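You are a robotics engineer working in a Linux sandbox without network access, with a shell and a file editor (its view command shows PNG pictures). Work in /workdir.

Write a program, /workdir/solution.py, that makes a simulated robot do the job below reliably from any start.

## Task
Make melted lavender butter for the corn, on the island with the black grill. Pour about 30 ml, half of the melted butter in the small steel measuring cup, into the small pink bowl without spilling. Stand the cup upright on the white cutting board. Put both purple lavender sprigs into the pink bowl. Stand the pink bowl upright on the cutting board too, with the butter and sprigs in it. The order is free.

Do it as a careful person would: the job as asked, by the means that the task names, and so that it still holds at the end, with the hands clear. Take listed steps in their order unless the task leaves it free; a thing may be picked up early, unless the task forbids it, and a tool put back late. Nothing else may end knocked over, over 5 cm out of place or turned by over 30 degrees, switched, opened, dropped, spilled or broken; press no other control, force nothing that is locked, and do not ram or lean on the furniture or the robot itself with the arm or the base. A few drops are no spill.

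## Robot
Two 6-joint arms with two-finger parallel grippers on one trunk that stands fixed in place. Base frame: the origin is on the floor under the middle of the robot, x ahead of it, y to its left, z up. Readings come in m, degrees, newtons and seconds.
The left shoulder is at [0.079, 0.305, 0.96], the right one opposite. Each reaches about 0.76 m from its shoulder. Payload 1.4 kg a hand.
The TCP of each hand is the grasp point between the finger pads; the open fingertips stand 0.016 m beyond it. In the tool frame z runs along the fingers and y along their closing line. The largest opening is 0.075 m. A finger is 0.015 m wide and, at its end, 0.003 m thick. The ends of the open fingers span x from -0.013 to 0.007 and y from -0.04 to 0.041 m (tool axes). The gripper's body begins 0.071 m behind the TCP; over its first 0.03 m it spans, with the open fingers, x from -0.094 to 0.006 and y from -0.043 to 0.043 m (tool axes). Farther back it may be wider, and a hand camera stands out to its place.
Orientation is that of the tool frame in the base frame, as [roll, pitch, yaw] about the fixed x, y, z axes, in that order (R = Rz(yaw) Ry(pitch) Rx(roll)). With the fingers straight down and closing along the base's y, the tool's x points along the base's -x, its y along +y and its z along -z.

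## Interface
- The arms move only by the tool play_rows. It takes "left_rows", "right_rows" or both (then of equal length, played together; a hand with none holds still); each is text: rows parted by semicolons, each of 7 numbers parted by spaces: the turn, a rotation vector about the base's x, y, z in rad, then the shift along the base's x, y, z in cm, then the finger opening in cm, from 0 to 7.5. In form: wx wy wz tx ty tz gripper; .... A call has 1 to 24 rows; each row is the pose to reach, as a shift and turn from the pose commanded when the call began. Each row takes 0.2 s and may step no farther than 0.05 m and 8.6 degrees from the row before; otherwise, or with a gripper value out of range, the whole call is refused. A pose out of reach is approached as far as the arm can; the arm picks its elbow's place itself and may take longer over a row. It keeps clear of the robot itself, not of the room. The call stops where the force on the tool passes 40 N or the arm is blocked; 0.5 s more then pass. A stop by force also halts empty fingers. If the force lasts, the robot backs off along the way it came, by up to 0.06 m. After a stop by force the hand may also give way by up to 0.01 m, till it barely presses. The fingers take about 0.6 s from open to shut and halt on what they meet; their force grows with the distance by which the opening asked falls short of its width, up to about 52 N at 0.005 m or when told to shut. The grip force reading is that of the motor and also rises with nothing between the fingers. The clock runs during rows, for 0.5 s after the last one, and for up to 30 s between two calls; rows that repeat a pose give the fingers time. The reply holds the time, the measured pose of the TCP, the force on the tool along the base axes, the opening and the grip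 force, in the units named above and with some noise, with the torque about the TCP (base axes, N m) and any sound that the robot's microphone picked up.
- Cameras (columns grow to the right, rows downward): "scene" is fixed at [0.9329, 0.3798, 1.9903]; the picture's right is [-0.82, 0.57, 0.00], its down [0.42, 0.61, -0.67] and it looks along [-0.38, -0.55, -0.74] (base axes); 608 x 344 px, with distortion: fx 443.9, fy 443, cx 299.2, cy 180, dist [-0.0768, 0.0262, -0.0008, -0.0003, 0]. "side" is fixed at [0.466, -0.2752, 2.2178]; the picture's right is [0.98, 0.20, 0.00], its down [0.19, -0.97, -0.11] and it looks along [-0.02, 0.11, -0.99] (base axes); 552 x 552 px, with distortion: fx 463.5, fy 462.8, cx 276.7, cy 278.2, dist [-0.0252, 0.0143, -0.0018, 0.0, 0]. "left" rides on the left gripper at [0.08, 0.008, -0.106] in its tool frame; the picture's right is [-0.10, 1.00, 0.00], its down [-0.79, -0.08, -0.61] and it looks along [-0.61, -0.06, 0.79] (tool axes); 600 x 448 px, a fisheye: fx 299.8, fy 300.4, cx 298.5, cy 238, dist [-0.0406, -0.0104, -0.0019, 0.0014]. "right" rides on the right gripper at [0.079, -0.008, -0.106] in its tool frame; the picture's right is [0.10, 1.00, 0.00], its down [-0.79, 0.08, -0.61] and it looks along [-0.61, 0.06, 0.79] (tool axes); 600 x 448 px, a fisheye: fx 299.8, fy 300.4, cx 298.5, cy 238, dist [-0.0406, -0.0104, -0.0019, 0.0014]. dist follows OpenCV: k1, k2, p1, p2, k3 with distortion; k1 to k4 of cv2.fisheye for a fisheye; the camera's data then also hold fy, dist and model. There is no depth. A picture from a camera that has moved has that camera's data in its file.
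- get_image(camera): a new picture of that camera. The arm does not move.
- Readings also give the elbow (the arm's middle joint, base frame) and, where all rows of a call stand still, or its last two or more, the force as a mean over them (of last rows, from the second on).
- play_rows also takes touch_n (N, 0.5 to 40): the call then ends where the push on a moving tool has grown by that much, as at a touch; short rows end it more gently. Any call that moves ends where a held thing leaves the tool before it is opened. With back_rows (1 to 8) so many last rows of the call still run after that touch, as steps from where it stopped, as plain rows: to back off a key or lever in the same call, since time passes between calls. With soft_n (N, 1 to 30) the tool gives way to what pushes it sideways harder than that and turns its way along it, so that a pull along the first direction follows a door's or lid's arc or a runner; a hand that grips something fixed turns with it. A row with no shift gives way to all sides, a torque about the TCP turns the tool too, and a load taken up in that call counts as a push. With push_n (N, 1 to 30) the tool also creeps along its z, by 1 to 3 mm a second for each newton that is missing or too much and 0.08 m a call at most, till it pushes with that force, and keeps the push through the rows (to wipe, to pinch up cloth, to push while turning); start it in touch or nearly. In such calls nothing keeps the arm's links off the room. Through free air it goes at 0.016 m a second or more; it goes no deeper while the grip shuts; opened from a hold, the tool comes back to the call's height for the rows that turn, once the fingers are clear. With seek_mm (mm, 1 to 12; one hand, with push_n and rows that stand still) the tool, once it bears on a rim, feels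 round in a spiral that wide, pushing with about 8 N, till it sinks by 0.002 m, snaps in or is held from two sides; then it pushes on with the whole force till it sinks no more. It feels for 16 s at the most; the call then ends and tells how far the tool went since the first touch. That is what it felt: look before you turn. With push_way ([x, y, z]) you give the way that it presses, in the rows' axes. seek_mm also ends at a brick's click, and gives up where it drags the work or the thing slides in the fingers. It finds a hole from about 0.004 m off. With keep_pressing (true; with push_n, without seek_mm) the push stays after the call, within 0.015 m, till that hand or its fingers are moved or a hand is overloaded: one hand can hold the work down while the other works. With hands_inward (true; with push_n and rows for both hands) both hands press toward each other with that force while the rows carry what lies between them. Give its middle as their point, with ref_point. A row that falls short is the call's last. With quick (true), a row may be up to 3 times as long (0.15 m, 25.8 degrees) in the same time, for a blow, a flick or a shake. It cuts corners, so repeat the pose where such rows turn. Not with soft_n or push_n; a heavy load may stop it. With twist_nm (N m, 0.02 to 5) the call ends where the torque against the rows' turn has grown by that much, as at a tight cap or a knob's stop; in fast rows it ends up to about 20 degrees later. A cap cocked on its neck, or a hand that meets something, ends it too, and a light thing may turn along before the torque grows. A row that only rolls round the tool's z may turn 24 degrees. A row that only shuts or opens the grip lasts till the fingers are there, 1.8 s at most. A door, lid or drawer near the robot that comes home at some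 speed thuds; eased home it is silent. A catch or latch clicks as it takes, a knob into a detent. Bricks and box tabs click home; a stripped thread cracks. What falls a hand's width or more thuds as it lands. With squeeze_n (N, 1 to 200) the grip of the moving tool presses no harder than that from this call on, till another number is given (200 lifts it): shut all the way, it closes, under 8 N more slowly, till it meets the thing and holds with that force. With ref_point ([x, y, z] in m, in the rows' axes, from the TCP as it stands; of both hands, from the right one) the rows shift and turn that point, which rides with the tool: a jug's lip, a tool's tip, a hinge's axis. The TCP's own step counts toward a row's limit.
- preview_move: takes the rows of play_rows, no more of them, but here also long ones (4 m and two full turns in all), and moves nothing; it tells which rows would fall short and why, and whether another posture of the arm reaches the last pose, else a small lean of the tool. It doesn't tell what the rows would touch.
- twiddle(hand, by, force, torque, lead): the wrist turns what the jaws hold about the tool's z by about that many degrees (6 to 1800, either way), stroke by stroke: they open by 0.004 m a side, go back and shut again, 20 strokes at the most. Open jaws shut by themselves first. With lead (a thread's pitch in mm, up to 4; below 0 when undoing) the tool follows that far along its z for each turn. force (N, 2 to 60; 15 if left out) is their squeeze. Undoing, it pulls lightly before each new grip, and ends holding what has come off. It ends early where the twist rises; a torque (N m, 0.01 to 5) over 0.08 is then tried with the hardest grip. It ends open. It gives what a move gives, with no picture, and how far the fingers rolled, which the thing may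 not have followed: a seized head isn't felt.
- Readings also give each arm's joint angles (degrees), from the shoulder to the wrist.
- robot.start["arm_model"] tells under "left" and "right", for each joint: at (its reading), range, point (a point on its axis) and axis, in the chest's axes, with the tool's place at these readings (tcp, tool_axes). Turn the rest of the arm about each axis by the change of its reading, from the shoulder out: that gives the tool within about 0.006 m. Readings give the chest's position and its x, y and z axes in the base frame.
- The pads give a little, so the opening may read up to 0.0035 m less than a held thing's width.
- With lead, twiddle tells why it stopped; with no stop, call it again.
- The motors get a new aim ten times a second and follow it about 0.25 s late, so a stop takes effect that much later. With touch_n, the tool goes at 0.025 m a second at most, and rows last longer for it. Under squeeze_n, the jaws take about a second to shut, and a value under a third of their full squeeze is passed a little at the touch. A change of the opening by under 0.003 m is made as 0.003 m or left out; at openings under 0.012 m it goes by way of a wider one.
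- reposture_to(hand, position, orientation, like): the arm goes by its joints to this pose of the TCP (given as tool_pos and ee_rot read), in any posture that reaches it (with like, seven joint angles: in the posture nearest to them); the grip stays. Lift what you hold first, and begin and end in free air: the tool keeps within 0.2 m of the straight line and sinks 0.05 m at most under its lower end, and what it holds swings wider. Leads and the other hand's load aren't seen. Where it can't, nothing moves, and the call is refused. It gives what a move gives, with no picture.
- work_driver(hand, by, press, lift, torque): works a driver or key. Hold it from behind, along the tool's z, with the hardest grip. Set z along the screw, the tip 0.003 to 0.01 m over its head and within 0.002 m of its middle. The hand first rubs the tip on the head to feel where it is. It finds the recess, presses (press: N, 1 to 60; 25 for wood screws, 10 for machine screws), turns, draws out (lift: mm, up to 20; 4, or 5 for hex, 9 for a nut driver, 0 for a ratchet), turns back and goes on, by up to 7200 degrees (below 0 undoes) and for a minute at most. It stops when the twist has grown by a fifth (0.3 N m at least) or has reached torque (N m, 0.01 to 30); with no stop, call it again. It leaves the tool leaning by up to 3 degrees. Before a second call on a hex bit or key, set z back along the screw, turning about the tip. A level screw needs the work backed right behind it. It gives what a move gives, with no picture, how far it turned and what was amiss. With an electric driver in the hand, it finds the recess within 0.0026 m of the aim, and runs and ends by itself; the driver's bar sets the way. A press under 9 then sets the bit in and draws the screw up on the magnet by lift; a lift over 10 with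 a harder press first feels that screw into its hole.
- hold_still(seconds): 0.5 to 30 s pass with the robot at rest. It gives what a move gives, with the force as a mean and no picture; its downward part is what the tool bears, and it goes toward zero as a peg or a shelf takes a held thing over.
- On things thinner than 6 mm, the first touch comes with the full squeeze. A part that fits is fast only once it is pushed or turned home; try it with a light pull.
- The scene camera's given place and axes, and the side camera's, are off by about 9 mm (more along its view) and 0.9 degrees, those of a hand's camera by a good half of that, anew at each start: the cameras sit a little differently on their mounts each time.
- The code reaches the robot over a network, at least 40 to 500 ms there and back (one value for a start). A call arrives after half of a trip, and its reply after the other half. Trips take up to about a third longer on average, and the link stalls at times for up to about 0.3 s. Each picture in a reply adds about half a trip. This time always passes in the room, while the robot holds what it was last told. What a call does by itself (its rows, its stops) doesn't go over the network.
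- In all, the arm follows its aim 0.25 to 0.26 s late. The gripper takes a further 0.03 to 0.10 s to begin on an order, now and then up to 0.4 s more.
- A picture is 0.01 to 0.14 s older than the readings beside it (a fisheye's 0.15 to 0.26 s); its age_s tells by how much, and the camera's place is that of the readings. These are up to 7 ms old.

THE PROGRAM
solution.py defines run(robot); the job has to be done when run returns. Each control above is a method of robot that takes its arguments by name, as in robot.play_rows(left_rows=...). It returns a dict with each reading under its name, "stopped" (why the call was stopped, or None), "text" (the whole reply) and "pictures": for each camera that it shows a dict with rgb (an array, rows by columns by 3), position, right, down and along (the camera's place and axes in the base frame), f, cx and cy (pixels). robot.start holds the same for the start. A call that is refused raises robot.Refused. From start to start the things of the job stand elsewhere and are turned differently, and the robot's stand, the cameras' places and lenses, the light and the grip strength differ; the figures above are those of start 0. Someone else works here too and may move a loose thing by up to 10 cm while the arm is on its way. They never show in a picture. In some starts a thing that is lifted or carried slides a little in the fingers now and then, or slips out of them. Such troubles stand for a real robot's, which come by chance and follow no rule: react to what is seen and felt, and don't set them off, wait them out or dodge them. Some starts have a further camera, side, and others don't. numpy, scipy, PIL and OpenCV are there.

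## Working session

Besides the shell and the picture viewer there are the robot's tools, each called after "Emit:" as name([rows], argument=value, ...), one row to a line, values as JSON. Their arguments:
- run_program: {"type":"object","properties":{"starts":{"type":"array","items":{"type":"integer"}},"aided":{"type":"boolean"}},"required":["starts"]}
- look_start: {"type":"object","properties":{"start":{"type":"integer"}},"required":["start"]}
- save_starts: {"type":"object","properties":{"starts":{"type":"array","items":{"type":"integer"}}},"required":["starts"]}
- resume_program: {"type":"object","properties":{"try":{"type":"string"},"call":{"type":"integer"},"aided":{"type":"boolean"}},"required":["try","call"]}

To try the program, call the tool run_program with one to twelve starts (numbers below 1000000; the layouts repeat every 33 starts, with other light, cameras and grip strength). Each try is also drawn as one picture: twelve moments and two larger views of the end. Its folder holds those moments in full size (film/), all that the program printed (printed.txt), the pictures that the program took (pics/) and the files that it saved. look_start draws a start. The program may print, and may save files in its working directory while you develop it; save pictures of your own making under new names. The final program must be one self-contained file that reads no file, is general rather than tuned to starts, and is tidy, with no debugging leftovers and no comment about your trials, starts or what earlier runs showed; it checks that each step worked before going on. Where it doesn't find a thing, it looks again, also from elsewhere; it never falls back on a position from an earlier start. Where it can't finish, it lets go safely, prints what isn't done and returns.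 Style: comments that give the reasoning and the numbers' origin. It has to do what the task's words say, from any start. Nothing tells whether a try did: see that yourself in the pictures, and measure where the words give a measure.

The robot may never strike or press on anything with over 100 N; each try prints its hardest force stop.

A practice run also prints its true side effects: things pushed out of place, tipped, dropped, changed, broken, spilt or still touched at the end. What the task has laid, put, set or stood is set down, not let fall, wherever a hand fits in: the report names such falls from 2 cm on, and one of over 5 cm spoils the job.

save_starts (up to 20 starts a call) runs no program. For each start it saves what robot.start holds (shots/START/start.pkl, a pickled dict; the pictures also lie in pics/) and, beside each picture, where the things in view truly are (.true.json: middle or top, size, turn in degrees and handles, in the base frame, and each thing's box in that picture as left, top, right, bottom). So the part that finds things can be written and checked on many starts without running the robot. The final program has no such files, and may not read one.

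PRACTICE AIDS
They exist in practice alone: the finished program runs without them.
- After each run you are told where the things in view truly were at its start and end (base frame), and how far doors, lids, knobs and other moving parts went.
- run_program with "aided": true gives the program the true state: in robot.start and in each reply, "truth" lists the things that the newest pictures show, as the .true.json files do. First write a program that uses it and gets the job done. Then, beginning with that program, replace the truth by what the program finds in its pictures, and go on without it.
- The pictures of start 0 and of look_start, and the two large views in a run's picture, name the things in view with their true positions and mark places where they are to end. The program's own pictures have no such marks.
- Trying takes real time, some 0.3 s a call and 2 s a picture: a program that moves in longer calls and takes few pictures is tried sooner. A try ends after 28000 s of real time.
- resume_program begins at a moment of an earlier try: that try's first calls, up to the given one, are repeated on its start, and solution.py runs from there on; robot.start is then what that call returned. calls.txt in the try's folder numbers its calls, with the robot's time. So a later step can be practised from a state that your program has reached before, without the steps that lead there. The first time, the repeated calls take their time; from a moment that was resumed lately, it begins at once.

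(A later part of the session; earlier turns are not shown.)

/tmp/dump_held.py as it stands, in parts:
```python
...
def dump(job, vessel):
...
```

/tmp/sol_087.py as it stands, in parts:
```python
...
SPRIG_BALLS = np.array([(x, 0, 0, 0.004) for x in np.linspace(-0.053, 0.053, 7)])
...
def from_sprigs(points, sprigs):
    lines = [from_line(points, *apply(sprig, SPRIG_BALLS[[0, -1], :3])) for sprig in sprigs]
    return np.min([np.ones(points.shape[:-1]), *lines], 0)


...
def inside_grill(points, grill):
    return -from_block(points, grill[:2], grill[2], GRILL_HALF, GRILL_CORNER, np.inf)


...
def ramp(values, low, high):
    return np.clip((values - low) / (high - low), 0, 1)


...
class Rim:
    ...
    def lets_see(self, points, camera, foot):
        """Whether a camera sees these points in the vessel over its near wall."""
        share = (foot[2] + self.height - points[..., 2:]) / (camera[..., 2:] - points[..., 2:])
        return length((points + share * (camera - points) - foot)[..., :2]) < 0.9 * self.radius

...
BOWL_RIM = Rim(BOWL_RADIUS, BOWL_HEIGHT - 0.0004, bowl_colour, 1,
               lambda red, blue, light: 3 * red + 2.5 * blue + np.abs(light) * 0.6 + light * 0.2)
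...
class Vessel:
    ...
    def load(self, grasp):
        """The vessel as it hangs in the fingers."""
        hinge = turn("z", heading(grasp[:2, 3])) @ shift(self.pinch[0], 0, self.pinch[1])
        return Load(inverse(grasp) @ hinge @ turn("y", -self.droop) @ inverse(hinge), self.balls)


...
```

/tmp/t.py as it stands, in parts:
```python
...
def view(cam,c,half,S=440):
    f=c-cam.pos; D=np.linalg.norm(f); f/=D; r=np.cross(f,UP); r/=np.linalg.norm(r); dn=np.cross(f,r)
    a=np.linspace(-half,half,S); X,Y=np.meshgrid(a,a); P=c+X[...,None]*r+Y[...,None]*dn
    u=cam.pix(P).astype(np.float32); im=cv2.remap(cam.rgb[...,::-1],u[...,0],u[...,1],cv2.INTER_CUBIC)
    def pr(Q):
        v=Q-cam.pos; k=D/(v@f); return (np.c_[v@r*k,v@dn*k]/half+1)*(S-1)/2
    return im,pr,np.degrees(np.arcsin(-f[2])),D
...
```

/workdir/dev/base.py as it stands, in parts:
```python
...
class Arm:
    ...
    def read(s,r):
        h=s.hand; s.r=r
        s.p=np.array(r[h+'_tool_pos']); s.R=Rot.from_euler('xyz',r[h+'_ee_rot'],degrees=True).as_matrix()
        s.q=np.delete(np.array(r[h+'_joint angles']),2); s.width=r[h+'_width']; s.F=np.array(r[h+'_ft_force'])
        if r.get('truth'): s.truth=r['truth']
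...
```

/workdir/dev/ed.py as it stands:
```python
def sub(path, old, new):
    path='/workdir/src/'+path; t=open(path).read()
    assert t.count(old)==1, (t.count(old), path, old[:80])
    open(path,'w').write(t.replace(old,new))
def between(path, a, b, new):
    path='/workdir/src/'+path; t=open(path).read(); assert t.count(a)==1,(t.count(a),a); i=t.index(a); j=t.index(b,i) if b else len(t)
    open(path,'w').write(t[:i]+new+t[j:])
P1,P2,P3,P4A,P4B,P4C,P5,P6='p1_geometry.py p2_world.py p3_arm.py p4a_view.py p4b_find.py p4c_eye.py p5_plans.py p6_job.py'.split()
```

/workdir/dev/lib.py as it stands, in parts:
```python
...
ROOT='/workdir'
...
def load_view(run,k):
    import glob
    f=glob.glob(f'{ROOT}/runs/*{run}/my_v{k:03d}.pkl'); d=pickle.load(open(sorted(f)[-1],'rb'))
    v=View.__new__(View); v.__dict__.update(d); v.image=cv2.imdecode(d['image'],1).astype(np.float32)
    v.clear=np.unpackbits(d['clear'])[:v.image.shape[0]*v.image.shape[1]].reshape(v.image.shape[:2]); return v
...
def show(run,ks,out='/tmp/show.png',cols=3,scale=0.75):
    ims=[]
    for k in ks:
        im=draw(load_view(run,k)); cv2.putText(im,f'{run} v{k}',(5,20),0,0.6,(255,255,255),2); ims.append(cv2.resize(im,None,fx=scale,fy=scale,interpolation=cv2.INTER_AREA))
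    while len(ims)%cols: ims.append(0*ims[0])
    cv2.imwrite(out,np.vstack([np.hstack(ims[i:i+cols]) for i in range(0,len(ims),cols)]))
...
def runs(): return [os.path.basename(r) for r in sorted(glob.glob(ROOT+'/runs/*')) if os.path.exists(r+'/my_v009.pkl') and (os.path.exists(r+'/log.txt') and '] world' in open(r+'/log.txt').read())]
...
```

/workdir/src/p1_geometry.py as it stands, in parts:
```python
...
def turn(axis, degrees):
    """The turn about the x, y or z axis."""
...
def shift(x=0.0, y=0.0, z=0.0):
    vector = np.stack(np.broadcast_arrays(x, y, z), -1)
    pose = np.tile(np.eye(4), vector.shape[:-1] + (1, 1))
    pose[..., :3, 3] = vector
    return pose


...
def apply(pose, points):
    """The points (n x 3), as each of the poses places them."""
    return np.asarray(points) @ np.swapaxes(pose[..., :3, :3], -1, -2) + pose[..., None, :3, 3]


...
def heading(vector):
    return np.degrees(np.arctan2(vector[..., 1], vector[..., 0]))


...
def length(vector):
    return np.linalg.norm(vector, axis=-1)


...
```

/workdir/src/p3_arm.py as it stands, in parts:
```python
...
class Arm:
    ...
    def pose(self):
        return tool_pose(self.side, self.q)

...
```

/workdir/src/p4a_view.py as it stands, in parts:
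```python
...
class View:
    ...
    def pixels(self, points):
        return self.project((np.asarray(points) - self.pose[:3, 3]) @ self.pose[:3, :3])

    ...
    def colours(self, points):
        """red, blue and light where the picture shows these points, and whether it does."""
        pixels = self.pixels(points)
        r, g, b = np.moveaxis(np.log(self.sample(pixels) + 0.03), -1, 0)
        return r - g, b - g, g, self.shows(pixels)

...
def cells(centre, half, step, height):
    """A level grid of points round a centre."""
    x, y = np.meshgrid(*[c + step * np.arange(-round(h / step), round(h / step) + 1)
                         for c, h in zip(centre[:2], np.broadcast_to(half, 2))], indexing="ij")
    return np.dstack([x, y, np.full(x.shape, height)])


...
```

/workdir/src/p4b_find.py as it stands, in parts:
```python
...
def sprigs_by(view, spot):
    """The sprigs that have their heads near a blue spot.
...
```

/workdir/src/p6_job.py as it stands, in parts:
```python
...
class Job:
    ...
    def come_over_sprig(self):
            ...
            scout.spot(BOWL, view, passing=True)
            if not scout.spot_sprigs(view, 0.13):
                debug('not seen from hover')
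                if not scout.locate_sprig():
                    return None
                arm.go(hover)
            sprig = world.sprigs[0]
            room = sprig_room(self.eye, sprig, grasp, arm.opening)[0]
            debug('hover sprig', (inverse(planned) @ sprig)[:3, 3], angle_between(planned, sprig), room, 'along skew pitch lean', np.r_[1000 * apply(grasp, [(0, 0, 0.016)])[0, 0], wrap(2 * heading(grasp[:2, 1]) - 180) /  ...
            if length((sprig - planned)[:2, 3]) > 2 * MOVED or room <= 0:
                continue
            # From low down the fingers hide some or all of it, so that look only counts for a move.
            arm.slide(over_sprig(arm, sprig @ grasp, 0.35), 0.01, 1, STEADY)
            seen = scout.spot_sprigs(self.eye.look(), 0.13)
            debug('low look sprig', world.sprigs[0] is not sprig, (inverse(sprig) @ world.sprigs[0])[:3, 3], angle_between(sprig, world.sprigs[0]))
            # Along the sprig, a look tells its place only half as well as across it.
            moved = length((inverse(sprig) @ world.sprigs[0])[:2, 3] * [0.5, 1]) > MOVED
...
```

```bash
cd /workdir; for s in 468 472 464; do echo == $s; grep -v "meter\|pool \|miss\|tight" runs/087_start$s/log.txt | sed -n '/STEP move_sprig/,$p' | sed 's/along skew pitch lean//; s/cpu [0-9]* //' | cut -c1-150 | head -90; done
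```

```text
== 468
[235s v25] STEP move_sprig
[239s v26] hover sprig [-0.0081 -0.0006  0.    ] 0.0 0.011  [ -6. -15.  20.   8.] None
[245s v27] low look sprig False [0. 0. 0.] 0.0
[251s v28] not seen from hover
[267s v30] hover sprig [ 0.0906 -0.02    0.    ] 4.0 0.0041  [ -6. -15.  20.   8.] None
[272s v31] hover sprig [0.0015 0.0007 0.    ] 4.0 -0.002  [ 17.  15. -20.   8.] None
[279s v32] hover sprig [ 0.0031 -0.0036  0.    ] 0.0 0.0149  [  7.  30. -20.  -0.] None
[285s v33] low look sprig True [ 0.0122 -0.0008  0.    ] 0.0
[297s v33] pressed [0.0008 0.0033 0.0011]
[300s v33] rest 0.9392 [1.3, 2.8, 4.8]
[303s v33] eased 0.9391 [-1.4, -3.2, -0.4]
[305s v33] width 0.0024
[305s v33] draw [-0.0071 -0.0071  0.004 ]
[315s v33] over 0.085
[316s v34] hover bowl [0.0398 0.072  0.0004]
[316s v34] TROUBLE the hand does not get into the bowl
[336s v36] STEP move_sprig
[345s v37] not seen from hover
[416s v46] hover sprig [-0.0689  0.1418 -0.0059] 169.5165 -0.36  [ 6.  0. 30. -0.] None
[430s v47] hover sprig [-0.0027 -0.0033  0.    ] 0.0 0.0046  [-8.  0. -9. 20.] [0.   0.07 0.  ]
[435s v48] low look sprig False [-0.  0.  0.] 0.0
[435s v48] TROUBLE a way leads out of the arm's reach
[446s v50] STEP move_bowl
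[453s v51] hover bowl [-0.001   0.0013  0.0014] 0.0
[457s v52] low look bowl True [0. 0. 0.] 0.0
[457s v52] grasp -180.0 0.012
[462s v52] at grasp [-0.0022 -0.0017 -0.0023]
[464s v52] force 53.6 width 0.0064
[471s v52] lifted [-0.0003  0.0059  1.     -0.0002  0.0003  0.0263] 0.0064
[471s v52] place bowl 0.022 [0.6504 0.4126] 0.09
[491s v52] stood [-0.0059 -0.0264  0.9996  0.0008  0.0047  0.0006] 0.0064
[499s v53] STEP move_sprig
[510s v54] hover sprig [ 0.0106 -0.0009  0.    ] 0.0 0.0201  [-0.  0. -0. 25.] [0.   0.07 0.  ]
[514s v55] low look sprig True [-0.0014  0.0025  0.    ] 0.0
[523s v55] pressed [-0.0006 -0.0008  0.0049]
[527s v55] raked [-0.0029  0.0472  0.0017]
[533s v56] now at [-0.0067  0.059   0.    ] 4.0
[533s v56] STEP move_sprig
[543s v57] hover sprig [0.003 0.    0.   ] 0.0 0.0221  [-5.  0. 40. -0.] None
[548s v58] low look sprig True [0.     0.0015 0.    ] 0.0
[557s v58] pressed [0.0013 0.0021 0.0031]
[560s v58] rest 0.9394 [1.5, 7.6, 3.5]
[562s v58] eased 0.9425 [-1.3, -5.5, -2.3]
[564s v58] width 0.0
[564s v58] TROUBLE the fingers hold nothing
[576s v60] STEP move_sprig
[582s v61] hover sprig [ 0.     -0.0015  0.    ] 0.0 0.0213  [-5.  0. 40. -0.] None
[586s v62] low look sprig True [-0.0015  0.003   0.    ] 0.0
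[597s v62] pressed [0.0002 0.0016 0.0024]
[600s v62] rest 0.939 [1.5, 7.1, 5.6]
[604s v62] eased 0.9425 [-0.4, 0.3, 0.5]
[605s v62] width 0.0059
[605s v62] draw [0. 0. 0.]
[614s v62] over 0.0937
[615s v63] release 0.018 0.0059
[628s v64] lines [1.     0.2725]
[628s v64] STEP move_sprig
[634s v65] not seen from hover
[775s v85] lines [1.     0.3683]
[786s v86] lines [1.     0.2979]
[790s v87] lines [1.     0.0752]
[790s v87] TROUBLE no loose sprig was found
[800s v89] STEP move_sprig
[920s v102] lines [1.     0.4409]
[931s v103] lines [1.     0.7257]
[931s v103] STEP inspect
[958s v108] lines [1.     0.2782]
[970s v109] lines [1.     0.3382]
[974s v110] lines [1.     0.3351]
[1079s v122] inspect [0.712  0.5056 0.    ] {'cup': (array([0.6411, 0.5624, 0.9252]), 0.079), 'bowl': (array([0.6609, 0.4069, 0.9251]), 0.099)}
== 472
[229s v25] STEP move_sprig
[238s v26] hover sprig [0.0015 0.     0.    ] 0.0 0.0119  [ 7.  0. 40. -8.] None
[242s v27] low look sprig True [-0.0015  0.003   0.    ] 0.0
[251s v27] pressed [-0.0011 -0.      0.0079]
[254s v27] rest 0.9431 [0.2, 5.6, 5.8]
[256s v27] eased 0.9439 [-2.5, -7.1, -2.0]
[258s v27] width 0.0008
[258s v27] TROUBLE the fingers hold nothing
[268s v29] STEP move_sprig
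[273s v30] hover sprig [ 0.002  -0.0051  0.    ] 8.0 -0.36  [ 7.  0. 40. -8.] None
[283s v31] hover sprig [0.0037 0.0035 0.    ] 4.0 0.0058  [ 6.  0. 30. -0.] None
[288s v32] low look sprig True [0.0112 0.0034 0.    ] 0.0
[295s v32] pressed [-0.0015  0.0004  0.003 ]
[297s v32] rest 0.9403 [2.9, 4.2, 5.9]
[301s v32] eased 0.9409 [-4.0, -4.8, -1.4]
[302s v32] width 0.0059
[302s v32] draw [0. 0. 0.]
[312s v32] over 0.0916
[312s v33] release 0.018 0.0059
[327s v34] lines [0.9282 0.3394]
[327s v34] STEP move_sprig
[333s v35] hover sprig [-0.0044  0.0028  0.    ] 4.0 0.0201  [-0.  0. -0. 25.] [-0.0296  0.0634  0.    ]
[338s v36] low look sprig True [-0.0148  0.0004  0.    ] 0.0
[344s v36] pressed [-0.0003  0.0001  0.0071]
[347s v36] raked [-0.0257  0.0397  0.0047]
[353s v37] now at [-0.0164  0.0491  0.    ] 12.0
[353s v37] STEP move_sprig
[359s v38] not seen from hover
[367s v39] hover sprig [ 0.0041 -0.0008  0.    ] 0.0 0.0119  [  5.  15. -20.   8.] None
[370s v40] low look sprig True [-0.0017  0.0018  0.    ] 0.0
[380s v40] pressed [-0.0007  0.0009  0.0081]
[382s v40] rest 0.9439 [2.5, 6.0, 3.8]
[386s v40] eased 0.9444 [-1.3, -4.6, -2.5]
[388s v40] width 0.0059
[388s v40] draw [0. 0. 0.]
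[402s v40] over 0.0913
[403s v41] release 0.0054 0.0059
[416s v42] lines [0.9997 0.8614]
[416s v42] STEP move_bowl
[425s v43] hover bowl [-0.0027  0.0032  0.0039] 0.0
[428s v44] low look bowl True [0. 0. 0.] 0.0
[428s v44] grasp -165.0 0.013
[433s v44] at grasp [0.0013 0.0001 0.0014]
[434s v44] force 55.6 width 0.0073
[440s v44] lifted [ 0.0084  0.0036  1.     -0.0006  0.0009  0.0257] 0.0073
[440s v44] place bowl 0.022 [0.6559 0.389 ] 0.09
[463s v44] stood [-0.0053 -0.0218  0.9997  0.0007  0.0033 -0.0058] 0.0073
[470s v45] STEP inspect
[492s v50] lines [0.9829 0.75  ]
[492s v50] inspect [0.714  0.5079 1.    ] {'cup': (array([0.6477, 0.5402, 0.9227]), 0.084), 'bowl': (array([0.6664, 0.3815, 0.9231]), 0.1)}
== 464
[317s v33] STEP move_sprig
[323s v34] hover sprig [-0.0006  0.0012  0.    ] 0.0 0.0152  [ 7.  0. 20. -0.] None
[328s v35] low look sprig True [0.0036 0.0007 0.    ] 0.0
[335s v35] pressed [-0.0005  0.0001  0.0037]
[338s v35] rest 0.9409 [3.9, 5.6, 6.7]
[341s v35] eased 0.9415 [-5.5, -7.8, -2.9]
[343s v35] width 0.0061
[343s v35] draw [0. 0. 0.]
[349s v35] over 0.0868
[351s v36] release 0.018 0.0061
[367s v37] lines [1.     0.5361]
[367s v37] STEP move_sprig
[374s v38] hover sprig [ 0.0064 -0.001   0.    ] 4.0 0.0105  [ 8.  0. -9. 20.] [ 0.0296 -0.0634  0.    ]
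[379s v39] low look sprig True [ 0.0066 -0.003   0.    ] 4.0
[391s v39] pressed [ 0.0006 -0.0001  0.0072]
[394s v39] raked [ 0.0229 -0.0394  0.005 ]
[402s v40] now at [ 0.0248 -0.051   0.    ] 12.0
[402s v40] STEP move_sprig
[415s v41] hover sprig [ 0.0076 -0.0016  0.    ] 0.0 0.0221  [ 5.  0. 40. -0.] None
[419s v42] low look sprig True [ 0.0059 -0.0014  0.    ] 0.0
[429s v42] pressed [0.0002 0.0001 0.0057]
[432s v42] rest 0.9414 [1.8, 6.2, 4.8]
[434s v42] eased 0.9419 [-1.7, -2.2, 0.1]
[437s v42] width 0.0054
[437s v42] draw [0. 0. 0.]
[444s v42] TROUBLE the arm was stopped: stopped in row 10 (left hand): the held thing left the tool; the commanded pose is now the measured one
[459s v44] STEP move_sprig
[465s v45] hover sprig [ 0.0318 -0.0047  0.    ] 28.0 0.0084  [ 5.  0. 40. -0.] None
[470s v46] hover sprig [-0.0044  0.0003  0.    ] 0.0 0.0194  [-7.  0. 40. -0.] None
[475s v47] low look sprig True [-0.0018 -0.0002  0.    ] 0.0
[485s v47] pressed [0.0021 0.0005 0.0044]
[488s v47] rest 0.941 [1.3, 2.6, 6.3]
[492s v47] eased 0.9412 [-4.4, -9.0, -1.2]
[494s v47] width 0.0031
[494s v47] draw [0. 0. 0.]
[499s v47] over 0.0856
[501s v48] release 0.0111 0.0031
[513s v49] lines [0.9993 0.7816]
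[513s v49] STEP move_bowl
[518s v50] hover bowl [-0.001  -0.0021 -0.0005] 0.0
[522s v51] low look bowl True [0. 0. 0.] 0.0
[522s v51] grasp -105.0 0.0139
[529s v51] at grasp [-0.0032  0.0027 -0.0036]
[530s v51] force 50.6 width 0.0048
[536s v51] lifted [0.0046 0.0042 1.     0.0005 0.0008 0.0266] 0.0048
[536s v51] place bowl 0.0134 [0.6465 0.4625] 0.075
[547s v51] stood [-0.0016 -0.006   1.     -0.001  -0.0006  0.0058] 0.0037
[555s v52] STEP inspect
[583s v57] lines [0.9875 0.6992]
[583s v57] inspect [0.718  0.4632 0.    ] {'cup': (array([0.6912, 0.3417, 0.923 ]), 0.123), 'bowl': (array([0.6554, 0.4741, 0.9234]), 0.087)}
```

```bash
cd /workdir; python3 - <<'EOF'
import sys
sys.path.insert(0,'dev')
from lib import *
run='087_start468'
for k in (33,36,37,38,46,47,54,57,65,66):
    v=load_view(run,k); print(k,[(s[:2,3].round(3).tolist(),round(heading(s[:2,0]))) for s in v.sprigs], v.at['bowl'][:2,3] if 'bowl' in v.at else None)
show(run,[33,37,38,39,65,66,67,68,69],cols=3,scale=0.7)
EOF
```

```text
33 [([0.38, 0.665], -44), ([0.338, 0.814], 176)] [0.4777 0.7138]
36 [([0.373, 0.656], -14), ([0.338, 0.814], 176)] [0.5212 0.7749]
37 [([0.373, 0.656], -14), ([0.338, 0.814], 176)] [0.5212 0.7749]
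38 [([0.373, 0.656], -14), ([0.338, 0.814], 176)] [0.5212 0.7749]
46 [([0.342, 0.811], 176)] [0.5212 0.7749]
47 [([0.345, 0.814], 176)] [0.5212 0.7749]
54 [([0.335, 0.816], 176)] [0.6615 0.4071]
57 [([0.334, 0.756], 180)] [0.6615 0.4071]
65 [([0.389, 0.656], -16)] [0.6618 0.4043]
66 [([0.389, 0.656], -16)] [0.6618 0.4043]
```

View /tmp/show.png

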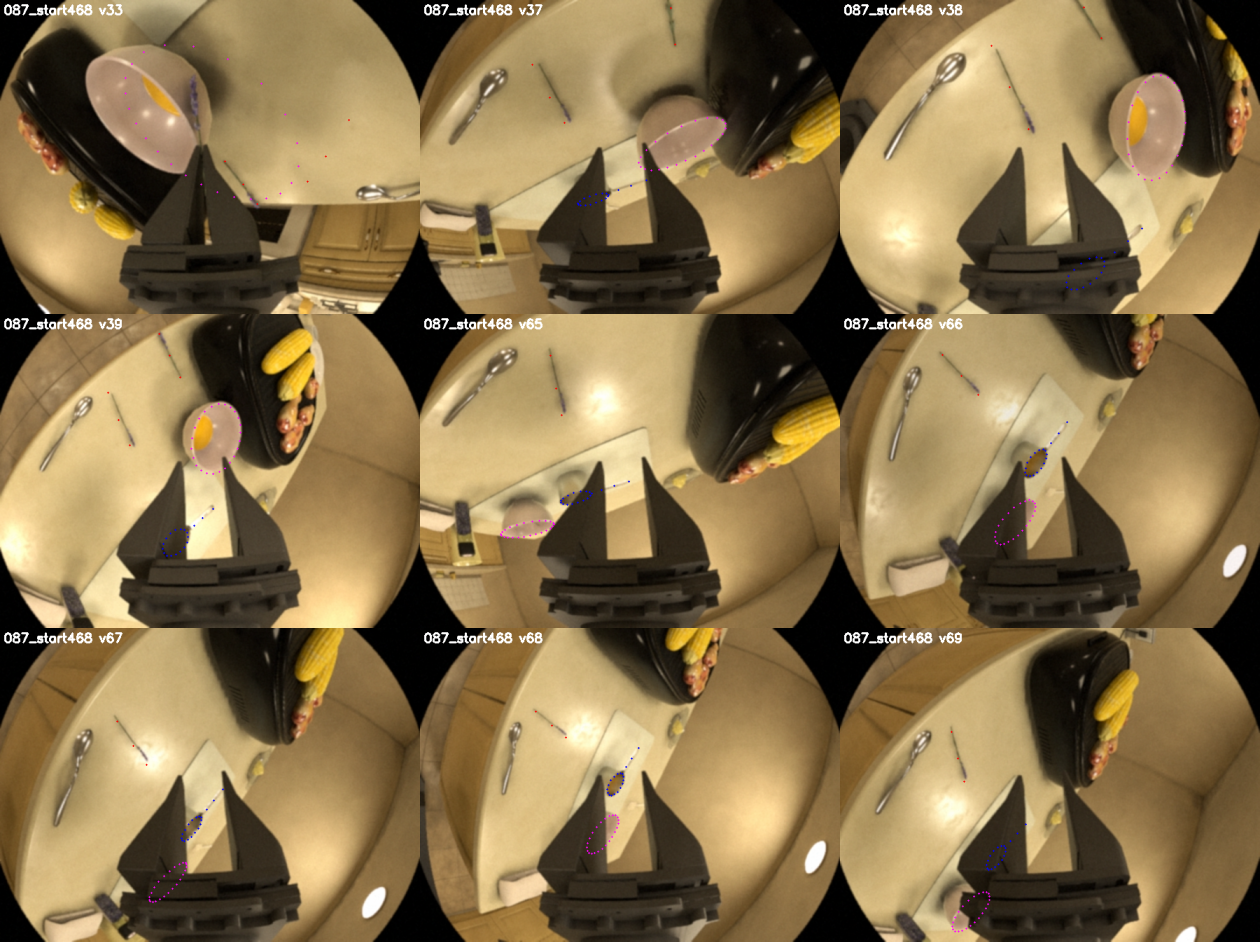

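```bash
cd /workdir; grep -n "^def \|^class " src/p4b_find.py; sed -n '/^def purple/,/^def sprigs_in_bowl/p' src/p4b_find.py | head -5; awk '/^def find_sprigs/,0' src/p4b_find.py | head -5; python3 - <<'EOF'
import sys
sys.path.insert(0,'dev')
from lib import *
run='087_start468'
ims=[]
for k in (30,31,37,38,39,65,66,67):
    v=load_view(run,k); c=v.pixels(np.array([[0.389,0.656,0.924]]))[0].round().astype(int)
    im=np.pad(v.image[...,::-1].astype(np.uint8),((80,80),(80,80),(0,0)))[c[1]+10:c[1]+150,c[0]+10:c[0]+150]
    ims.append(cv2.resize(im,None,fx=2.3,fy=2.3,interpolation=cv2.INTER_CUBIC))
cv2.imwrite('/tmp/show.png',np.vstack([np.hstack(ims[:4]),np.hstack(ims[4:])]))
EOF
```

```text
9:def ramp(values, low, high):
13:def butter_colour(red, blue, light):
18:def bowl_colour(red, blue, light):
23:class Rim:
100:def best_outline(total, count, points, within, yaws, inside):
121:def find_board(views, near, within, turns, step):
134:def find_grill(views, near, within, turns, step, heights):
148:def find_edge(views, near):
159:def purple_colour(red, blue, light):
164:def black_colour(red, blue, light):
168:def mug_colour(red, blue, light):
179:def find_post(views, points, look):
192:def board_edges(view, board):
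203:def find_fingertips(views, expected):
222:def find_sprigs(view, near, within, height=TOP):
237:def sprigs_by(view, spot):
267:def distinct(sprigs):
278:def find_handle(sightings):
300:def pool_radius(view, foot):
327:def sprigs_in_bowl(view, foot):
def purple_colour(red, blue, light):
    """Lavender is as blue as the bowl or more so, but far darker."""
    return ramp(blue, 0.04, 0.14) * ramp(-light, 0.55, 0.85)


def find_sprigs(view, near, within, height=TOP):
    """(rating, pose) of each sprig within some distance of a point; x points to its head."""
    points = cells(near, within + 0.04, 0.003, height + 0.004)
    _, blue, light, seen = view.colours(points)
    blue = (blue * seen).astype(np.float32)
```

View /tmp/show.png

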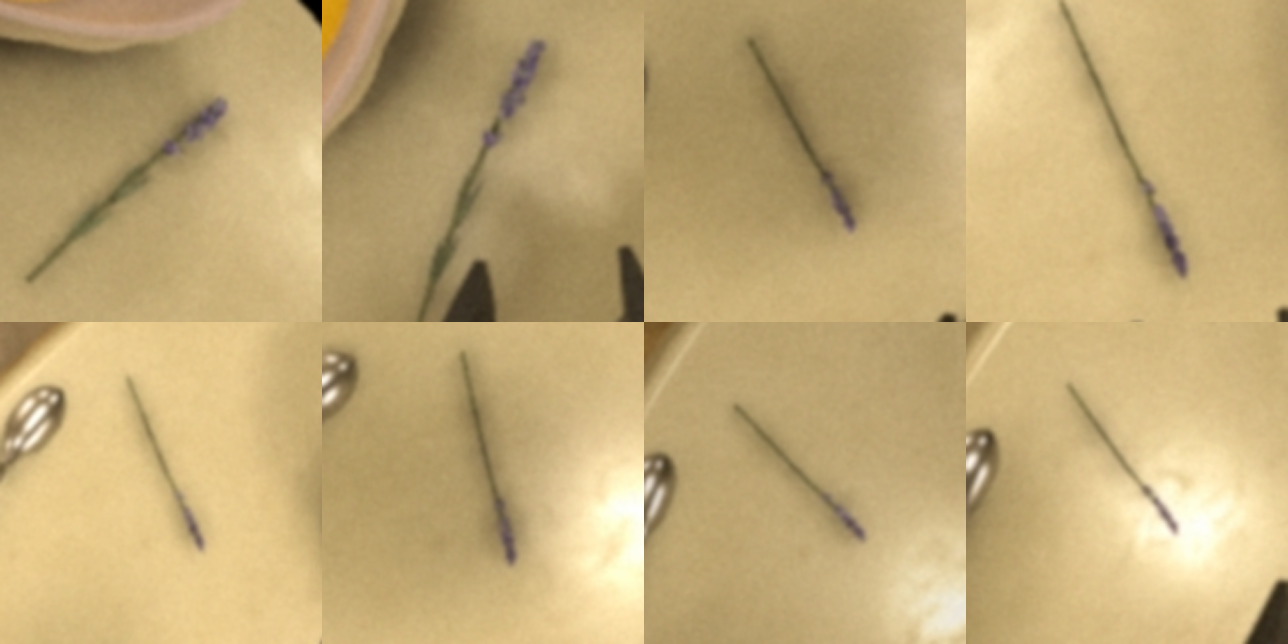

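```bash
cd /workdir; sed -n 220,277p src/p4b_find.py; sed -n 325,352p src/p4b_find.py; sed -n 263,284p src/p6_job.py
```

```text
def find_sprigs(view, near, within, height=TOP):
    """(rating, pose) of each sprig within some distance of a point; x points to its head."""
    points = cells(near, within + 0.04, 0.003, height + 0.004)
    _, blue, light, seen = view.colours(points)
    blue = (blue * seen).astype(np.float32)
    spots = (cv2.blur(blue, (3, 3)) - cv2.blur(blue, (11, 11))) * (blue > 0.12) * (light < 0.3)
    peaks = (spots > 0.06) & (spots == cv2.dilate(spots, np.ones((7, 7))))
    heads = []
    for spot in points[peaks][np.argsort(-spots[peaks])]:
        if all(length(spot - other) > 0.03 for other in heads):
            heads.append(spot)
    found = [sprig for head in heads[:10] for sprig in sprigs_by(view, head)]
    return distinct([sprig for sprig in found if length(sprig[1][:2, 3] - near[:2]) < within])


def sprigs_by(view, spot):
    """The sprigs that have their heads near a blue spot.

    The head is bluer (by 0.4) and the leafy middle less red (by 0.08) than what lies on both
    sides of them, and both are darker. A clear picture rates about 0.8.
    """
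    points, found = cells((0, 0), 0.11, 0.0015, 0), []
    red, blue, light, seen = view.colours(points + spot)
    maps = np.dstack([blue, -red, -light, seen]).astype(np.float32)
    middle, near = (len(points) - 1) / 2, length(points + [0.036, 0, 0]) < 0.042
    for yaw in range(0, 360, 4):
        turning = cv2.getRotationMatrix2D((middle, middle), -yaw, 1)
        # Means over strips of 4.5 x 40 mm, and how they stand out from those 9 mm to each side.
        means = cv2.blur(cv2.warpAffine(maps, turning, maps.shape[:2]), (3, 27))
        beside = np.maximum(np.roll(means, 6, 1), np.roll(means, -6, 1))
        bluer, greener, darker, _ = np.moveaxis(means - beside, -1, 0)
        blue, green, dark, seen = np.moveaxis(means, -1, 0)
        head = np.maximum(bluer / 0.35, 0) * ramp(blue, 0.05, 0.2)
        # A head that juts out over the island's edge has the dark floor behind it.
        head *= np.maximum(ramp(darker, 0.03, 0.15), (beside[..., 2] > 0.6) * ramp(dark, 0, 0.15))
        leaves = np.maximum(greener / 0.06, 0) * ramp(darker, 0.02, 0.1) * ramp(green, -0.02, 0.02)
        # The head's middle is 36 mm ahead of the sprig's, that of the leaves 10 mm behind it.
        rating = near * np.sqrt(np.roll(head * (seen > 0.9), -24, 0)
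                                * np.roll(leaves * (seen > 0.9) * (dark < 1.2), 7, 0))
        peaks = (rating > 0.32) & (rating == cv2.dilate(rating, np.ones((15, 15))))
        found += [(value, shift(*spot) @ turn("z", yaw) @ shift(*place))
                  for value, place in zip(rating[peaks], points[peaks])]
    return found


def distinct(sprigs):
    """The best of each group of (rating, pose) that have their heads in the same place."""
    kept = []
    for rating, pose in sorted(sprigs, key=lambda sprig: -sprig[0]):
        head = apply(pose, [(0.035, 0, 0)])
        if all(from_line(head, *apply(other, [(0.015, 0, 0), (0.055, 0, 0)])) > 0.008
               for _, other in kept):
            kept.append((rating, pose))
    return kept




def sprigs_in_bowl(view, foot):
    """How many sprigs lie in the bowl, up to two: each is a thin dark line on pink or yellow."""
    points = cells(foot, 0.08, 0.001, foot[2] + 0.03)
    pixels = view.pixels(points)
    inside = view.shows(pixels) & BOWL_RIM.lets_see(points, view.pose[:3, 3], foot)
    # Bowl and butter are both bright in red. Glare is cut off, or its borders would seem dark.
    red = np.clip(view.sample(pixels)[..., 0] * 120, 1, 255).astype(np.uint8)
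    red = np.minimum(np.log(red), np.log(cv2.medianBlur(red, 21)) + 0.05).astype(np.float32)
    marks = ramp(cv2.morphologyEx(red, cv2.MORPH_BLACKHAT, np.ones((11, 11))), 0.1, 0.2) * inside
    marks, middle, ratings = marks.astype(np.float32), (len(points) - 1) / 2, []
    for _ in range(2):
        lines = []
        for yaw in range(0, 180, 2):
            turning = cv2.getRotationMatrix2D((middle, middle), yaw, 1)
            turned = cv2.dilate(cv2.warpAffine(marks, turning, marks.shape), np.ones((3, 1)))
            means = cv2.blur(turned, (71, 1), borderType=cv2.BORDER_CONSTANT)
            lines.append((means.max(), np.argmax(means.max(1)), turning))
        rating, row, turning = max(lines, key=lambda line: line[0])
        rows = np.dstack([*np.indices(marks.shape)[::-1], np.ones(marks.shape)]) @ turning[1]
        marks[np.abs(rows - row) < 5] = 0
        ratings.append(rating)
    debug('lines', np.array(ratings))
    # A sprig marks most of a line of 71 mm; what is left of the first one marks up to half.
    return sum(rating > 0.6 for rating in ratings)
    def into_bowl(self, count):
        """Up to so many views down into the bowl, with the place of its foot in each."""
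        bowl = self.world.at["bowl"][:3, 3]
        candidates = self.eye.viewpoints(surround(bowl, 0.09, BOWL_HEIGHT), (0.14, 0.26))
        cameras = (tool_pose(self.arm.side, candidates) @ self.eye.mount)[:, None, :3, 3]
        floor = BOWL_RIM.lets_see(bowl + ring(0.04, 0.01, 12), cameras, bowl).mean(1)
        candidates = candidates[floor >= min(floor.max(initial=0), 0.9)]
        for q in spread_out(candidates, self.arm.q, min(count, len(candidates))):
            self.arm.go(q)
            view = self.eye.look()
            if (foot := self.spot(BOWL, view)) is not None:
                yield view, foot


# ---------------------------------------------------------------------------------------------
# Measuring the pour.
# ---------------------------------------------------------------------------------------------
WANTED = 30.0           # ml
TRICKLE = 1.0           # ml that still run out after the last look, while the cup tips back
# Tilt of the cup, and the ml that have run out by then: from its shape and the 60 ml in it.
OUTFLOW = np.array([(46.7, 0), (50, 8.2), (54, 17), (58, 24.7), (62, 31.4), (66, 37.3),
                    (70, 42.5), (80, 52.8), (93, 60)])
```

```bash
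cd /workdir; cat > dev/t_edge.py <<'EOF'
import sys
sys.path.insert(0,'/workdir/dev')
from lib import *
def parts(view,pose):
    """head/leaves strip values at a pose, best over small shifts"""
    best=None
    for dy in np.arange(-0.012,0.0121,0.0015):
      for dyaw in (-6,-3,0,3,6):
        p=pose@shift(y=dy)@turn('z',dyaw); out=[]
        for x0 in (0.036,-0.010):
            pts=np.array([(x0+x,y+s,0) for s in (0,-0.009,0.009) for y in (-0.0015,0,0.0015) for x in np.arange(-0.02,0.0201,0.0015)])
            r,b,l,seen=view.colours(apply(p,pts)); m=np.stack([b,-r,-l],-1).reshape(3,-1,3).mean(1)
            out.append((m[0],m[0]-m[1:].max(0)))
        sc=out[0][1][2]+out[1][1][2]
        if best is None or sc>best[0]: best=(sc,out)
    (h,hd),(l,ld)=best[1]
    return 'head blue %.2f bluer %.2f darker %.2f | stem green %.3f greener %.3f darker %.2f'%(h[0],hd[0],hd[2],l[1],ld[1],ld[2])
if __name__=='__main__':
  run='087_start468'
  for k in (30,31,37,38,39,40,65,66,67,68,69,70):
    v=load_view(run,k); pose=shift(0.389,0.656,0.924)@turn('z',-15) if k>32 else shift(0.383,0.662,0.924)@turn('z',-44)
    points=cells(pose[:3,3],0.08,0.003,0.924); _,blue,light,seen=v.colours(points); blue=(blue*seen).astype(np.float32)
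    sp=(cv2.blur(blue,(3,3))-cv2.blur(blue,(11,11)))
    f=sprigs_by(v,apply(pose,[(0.036,0,0)])[0])
    print(k,'dist %.2f'%length(v.pose[:3,3]-pose[:3,3]),'spot %.3f blue %.2f'%(sp.max(),blue.ravel()[sp.argmax()]),'rating',max([round(float(a[0]),2) for a in f],default=None),parts(v,pose))
EOF
python3 dev/t_edge.py; sed -n '/def colours/,/^    def /p' src/p4a_view.py
```

```text
30 dist 0.25 spot 0.698 blue 0.16 rating 0.77 head blue 0.26 bluer 0.23 darker 0.35 | stem green 0.041 greener 0.035 darker 0.32
31 dist 0.23 spot 0.723 blue 0.18 rating 0.66 head blue 0.25 bluer 0.22 darker 0.34 | stem green 0.042 greener 0.035 darker 0.30
37 dist 0.26 spot 0.159 blue 0.34 rating None head blue 0.16 bluer 0.17 darker 0.34 | stem green -0.005 greener 0.003 darker 0.33
38 dist 0.24 spot 0.155 blue 0.27 rating None head blue 0.20 bluer 0.19 darker 0.40 | stem green 0.013 greener 0.007 darker 0.27
39 dist 0.38 spot 0.153 blue 0.22 rating None head blue 0.14 bluer 0.12 darker 0.30 | stem green 0.006 greener 0.002 darker 0.23
40 dist 0.37 spot 0.215 blue 0.29 rating None head blue 0.16 bluer 0.10 darker 0.38 | stem green 0.009 greener 0.005 darker 0.30
65 dist 0.27 spot 0.164 blue 0.21 rating None head blue 0.19 bluer 0.13 darker 0.33 | stem green -0.004 greener -0.003 darker 0.27
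66 dist 0.34 spot 0.153 blue 0.22 rating None head blue 0.19 bluer 0.15 darker 0.31 | stem green 0.012 greener 0.007 darker 0.23
67 dist 0.31 spot 0.163 blue 0.28 rating None head blue 0.28 bluer 0.04 darker 0.32 | stem green 0.024 greener -0.003 darker 0.23
68 dist 0.43 spot 0.153 blue 0.25 rating None head blue 0.17 bluer 0.05 darker 0.23 | stem green 0.012 greener 0.002 darker 0.17
69 dist 0.36 spot 0.169 blue 0.25 rating None head blue 0.14 bluer 0.09 darker 0.38 | stem green 0.008 greener 0.004 darker 0.27
70 dist 0.45 spot 0.137 blue 0.30 rating None head blue 0.20 bluer -0.02 darker 0.28 | stem green 0.029 greener -0.032 darker 0.19
    def colours(self, points):
        """red, blue and light where the picture shows these points, and whether it does."""
        pixels = self.pixels(points)
        r, g, b = np.moveaxis(np.log(self.sample(pixels) + 0.03), -1, 0)
        return r - g, b - g, g, self.shows(pixels)

    def bright_colours(self, points):
```

```bash
cd /workdir; python3 - <<'EOF'
import sys
sys.path.insert(0,'/workdir/dev')
from ed import *
sub(P4B,'''        # The head's middle is 36 mm ahead of the sprig's, that of the leaves 10 mm behind it.
        rating = near * np.sqrt(np.roll(head * (seen > 0.9), -24, 0)
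                                * np.roll(leaves * (seen > 0.9) * (dark < 1.2), 7, 0))
''','''        # Rolled onto its narrow side it shows no leaves: just a dark line, of the worktop's hue.
        bare = 0.5 * ramp(darker, 0.12, 0.2) * ramp(greener, -0.02, 0) * ramp(-blue, -0.1, -0.05)
        # The head's middle is 36 mm ahead of the sprig's, that of the leaves 10 mm behind it.
        rating = near * np.sqrt(np.roll(head * (seen > 0.9), -24, 0) * np.roll(
            np.maximum(leaves, bare) * (seen > 0.9) * (dark < 1.2), 7, 0))
''')
EOF
sed -i "s/stem green %.3f greener/stem blue %.2f green %.3f greener/; s/hd\[2\],l\[1\]/hd[2],l[0],l[1]/" dev/t_edge.py; python3 dev/t_edge.py
cat > dev/t_fp.py <<'EOF'
"""New detections of the present sprig finder against the one in /tmp/sol_087.py."""
import sys
sys.path.insert(0,'/workdir/dev')
from lib import *
import importlib.util
spec=importlib.util.spec_from_file_location('s','/tmp/sol_087.py'); old=importlib.util.module_from_spec(spec); spec.loader.exec_module(old)
part=int(sys.argv[1]); out=[]; n=0; rng=np.random.default_rng(part)
for run in [r for r in runs() if int(r[:3])>=40][part::2]:
    files=sorted(glob.glob(f'{ROOT}/runs/{run}/my_v*.pkl'))
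    log=open(f'{ROOT}/runs/{run}/log.txt').read().splitlines()
    k0=int([l for l in log if '] world' in l][0].split(']')[0].split('v')[-1])
    ks=np.arange(k0,len(files))
    for k in rng.choice(ks,min(len(ks),int(sys.argv[2])),replace=False):
        v=load_view(run,k)
        if v.board is None or 'bowl' not in v.at: continue
        near=np.array([v.board[0]-0.26,v.board[1]+0.08]); n+=1
        def loose(f): return [(r,p) for r,p in f(v,near,0.36) if inside_grill(p[:3,3],v.grill)<0 and not BOWL_RIM.lets_see(p[:3,3],v.pose[:3,3],v.at['bowl'][:3,3])]
        new=loose(find_sprigs)
        known=list(v.sprigs)
        odd=[(r,p) for r,p in new if from_sprigs(p[None,:3,3],known)[0]>0.015]
        if odd:
            o=loose(old.find_sprigs)
            for r,p in odd: out.append((run,int(k),float(r),p,max([float(a) for a,q in o if length((p-q)[:3,3])<0.015],default=0)))
pickle.dump((n,out),open(f'/tmp/fp{part}.pkl','wb'))
EOF
time (python3 dev/t_fp.py 0 12 & python3 dev/t_fp.py 1 12; wait)
cat > dev/t_fp_show.py <<'EOF'
import sys
sys.path.insert(0,'/workdir/dev')
from lib import *
d=[pickle.load(open(f'/tmp/fp{p}.pkl','rb')) for p in (0,1)]; o=d[0][1]+d[1][1]
new=sorted([a for a in o if a[4]==0],key=lambda a:-a[2])
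print('views',d[0][0]+d[1][0],'odd',len(o),'new',len(new))
ims=[]
for run,k,r,p,was in new[:32]:
    v=load_view(run,k); im=np.ascontiguousarray(v.image[...,::-1].astype(np.uint8)); px=v.pixels(apply(p,SPRIG_BALLS[[0,3,6],:3])).round().astype(int)
    cv2.circle(im,tuple(px[0]),2,(0,255,0),-1); cv2.circle(im,tuple(px[2]),2,(0,0,255),-1); c=px[1]
    im=np.pad(im,((80,80),(80,80),(0,0)))[c[1]:c[1]+160,c[0]:c[0]+160].copy(); cv2.putText(im,f'{run[-3:]} {k} {r:.2f}',(2,12),0,0.45,(255,255,255),1); ims.append(im)
while len(ims)%8 or not ims: ims.append(np.zeros((160,160,3),np.uint8))
cv2.imwrite('/tmp/show.png',np.vstack([np.hstack(ims[i:i+8]) for i in range(0,len(ims),8)]))
EOF
python3 dev/t_fp_show.py
```

```text
30 dist 0.25 spot 0.698 blue 0.16 rating 0.77 head blue 0.26 bluer 0.23 darker 0.35 | stem blue -0.05 green 0.041 greener 0.035 darker 0.32
31 dist 0.23 spot 0.723 blue 0.18 rating 0.66 head blue 0.25 bluer 0.22 darker 0.34 | stem blue -0.03 green 0.042 greener 0.035 darker 0.30
37 dist 0.26 spot 0.159 blue 0.34 rating 0.53 head blue 0.16 bluer 0.17 darker 0.34 | stem blue -0.07 green -0.005 greener 0.003 darker 0.33
38 dist 0.24 spot 0.155 blue 0.27 rating 0.52 head blue 0.20 bluer 0.19 darker 0.40 | stem blue -0.02 green 0.013 greener 0.007 darker 0.27
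39 dist 0.38 spot 0.153 blue 0.22 rating 0.32 head blue 0.14 bluer 0.12 darker 0.30 | stem blue -0.02 green 0.006 greener 0.002 darker 0.23
40 dist 0.37 spot 0.215 blue 0.29 rating 0.38 head blue 0.16 bluer 0.10 darker 0.38 | stem blue -0.05 green 0.009 greener 0.005 darker 0.30
65 dist 0.27 spot 0.164 blue 0.21 rating 0.39 head blue 0.19 bluer 0.13 darker 0.33 | stem blue -0.03 green -0.004 greener -0.003 darker 0.27
66 dist 0.34 spot 0.153 blue 0.22 rating 0.43 head blue 0.19 bluer 0.15 darker 0.31 | stem blue -0.03 green 0.012 greener 0.007 darker 0.23
67 dist 0.31 spot 0.163 blue 0.28 rating None head blue 0.28 bluer 0.04 darker 0.32 | stem blue 0.06 green 0.024 greener -0.003 darker 0.23
68 dist 0.43 spot 0.153 blue 0.25 rating None head blue 0.17 bluer 0.05 darker 0.23 | stem blue 0.02 green 0.012 greener 0.002 darker 0.17
69 dist 0.36 spot 0.169 blue 0.25 rating 0.35 head blue 0.14 bluer 0.09 darker 0.38 | stem blue -0.03 green 0.008 greener 0.004 darker 0.27
70 dist 0.45 spot 0.137 blue 0.30 rating None head blue 0.20 bluer -0.02 darker 0.28 | stem blue 0.08 green 0.029 greener -0.032 darker 0.19
Still running in the background as job /tmp/bash_jobs.1000/59050ac1bbf4 (pid 15257).
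```

View /tmp/show.png

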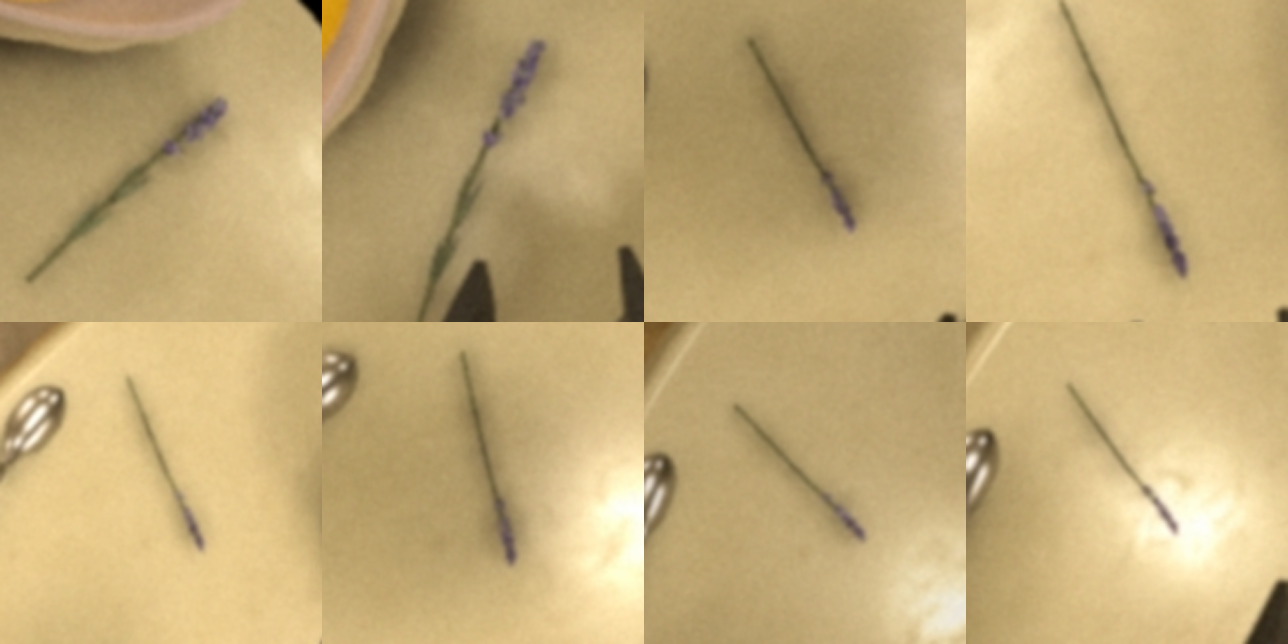

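```bash
tail -2 /tmp/bash_jobs.1000/59050ac1bbf4/stdout; tail -5 /tmp/bash_jobs.1000/59050ac1bbf4/stderr
```

```text
70 dist 0.45 spot 0.137 blue 0.30 rating None head blue 0.20 bluer -0.02 darker 0.28 | stem blue 0.08 green 0.029 greener -0.032 darker 0.19
views 756 odd 22 new 13

real	13m41.850s
user	26m33.427s
sys	0m3.812s
```

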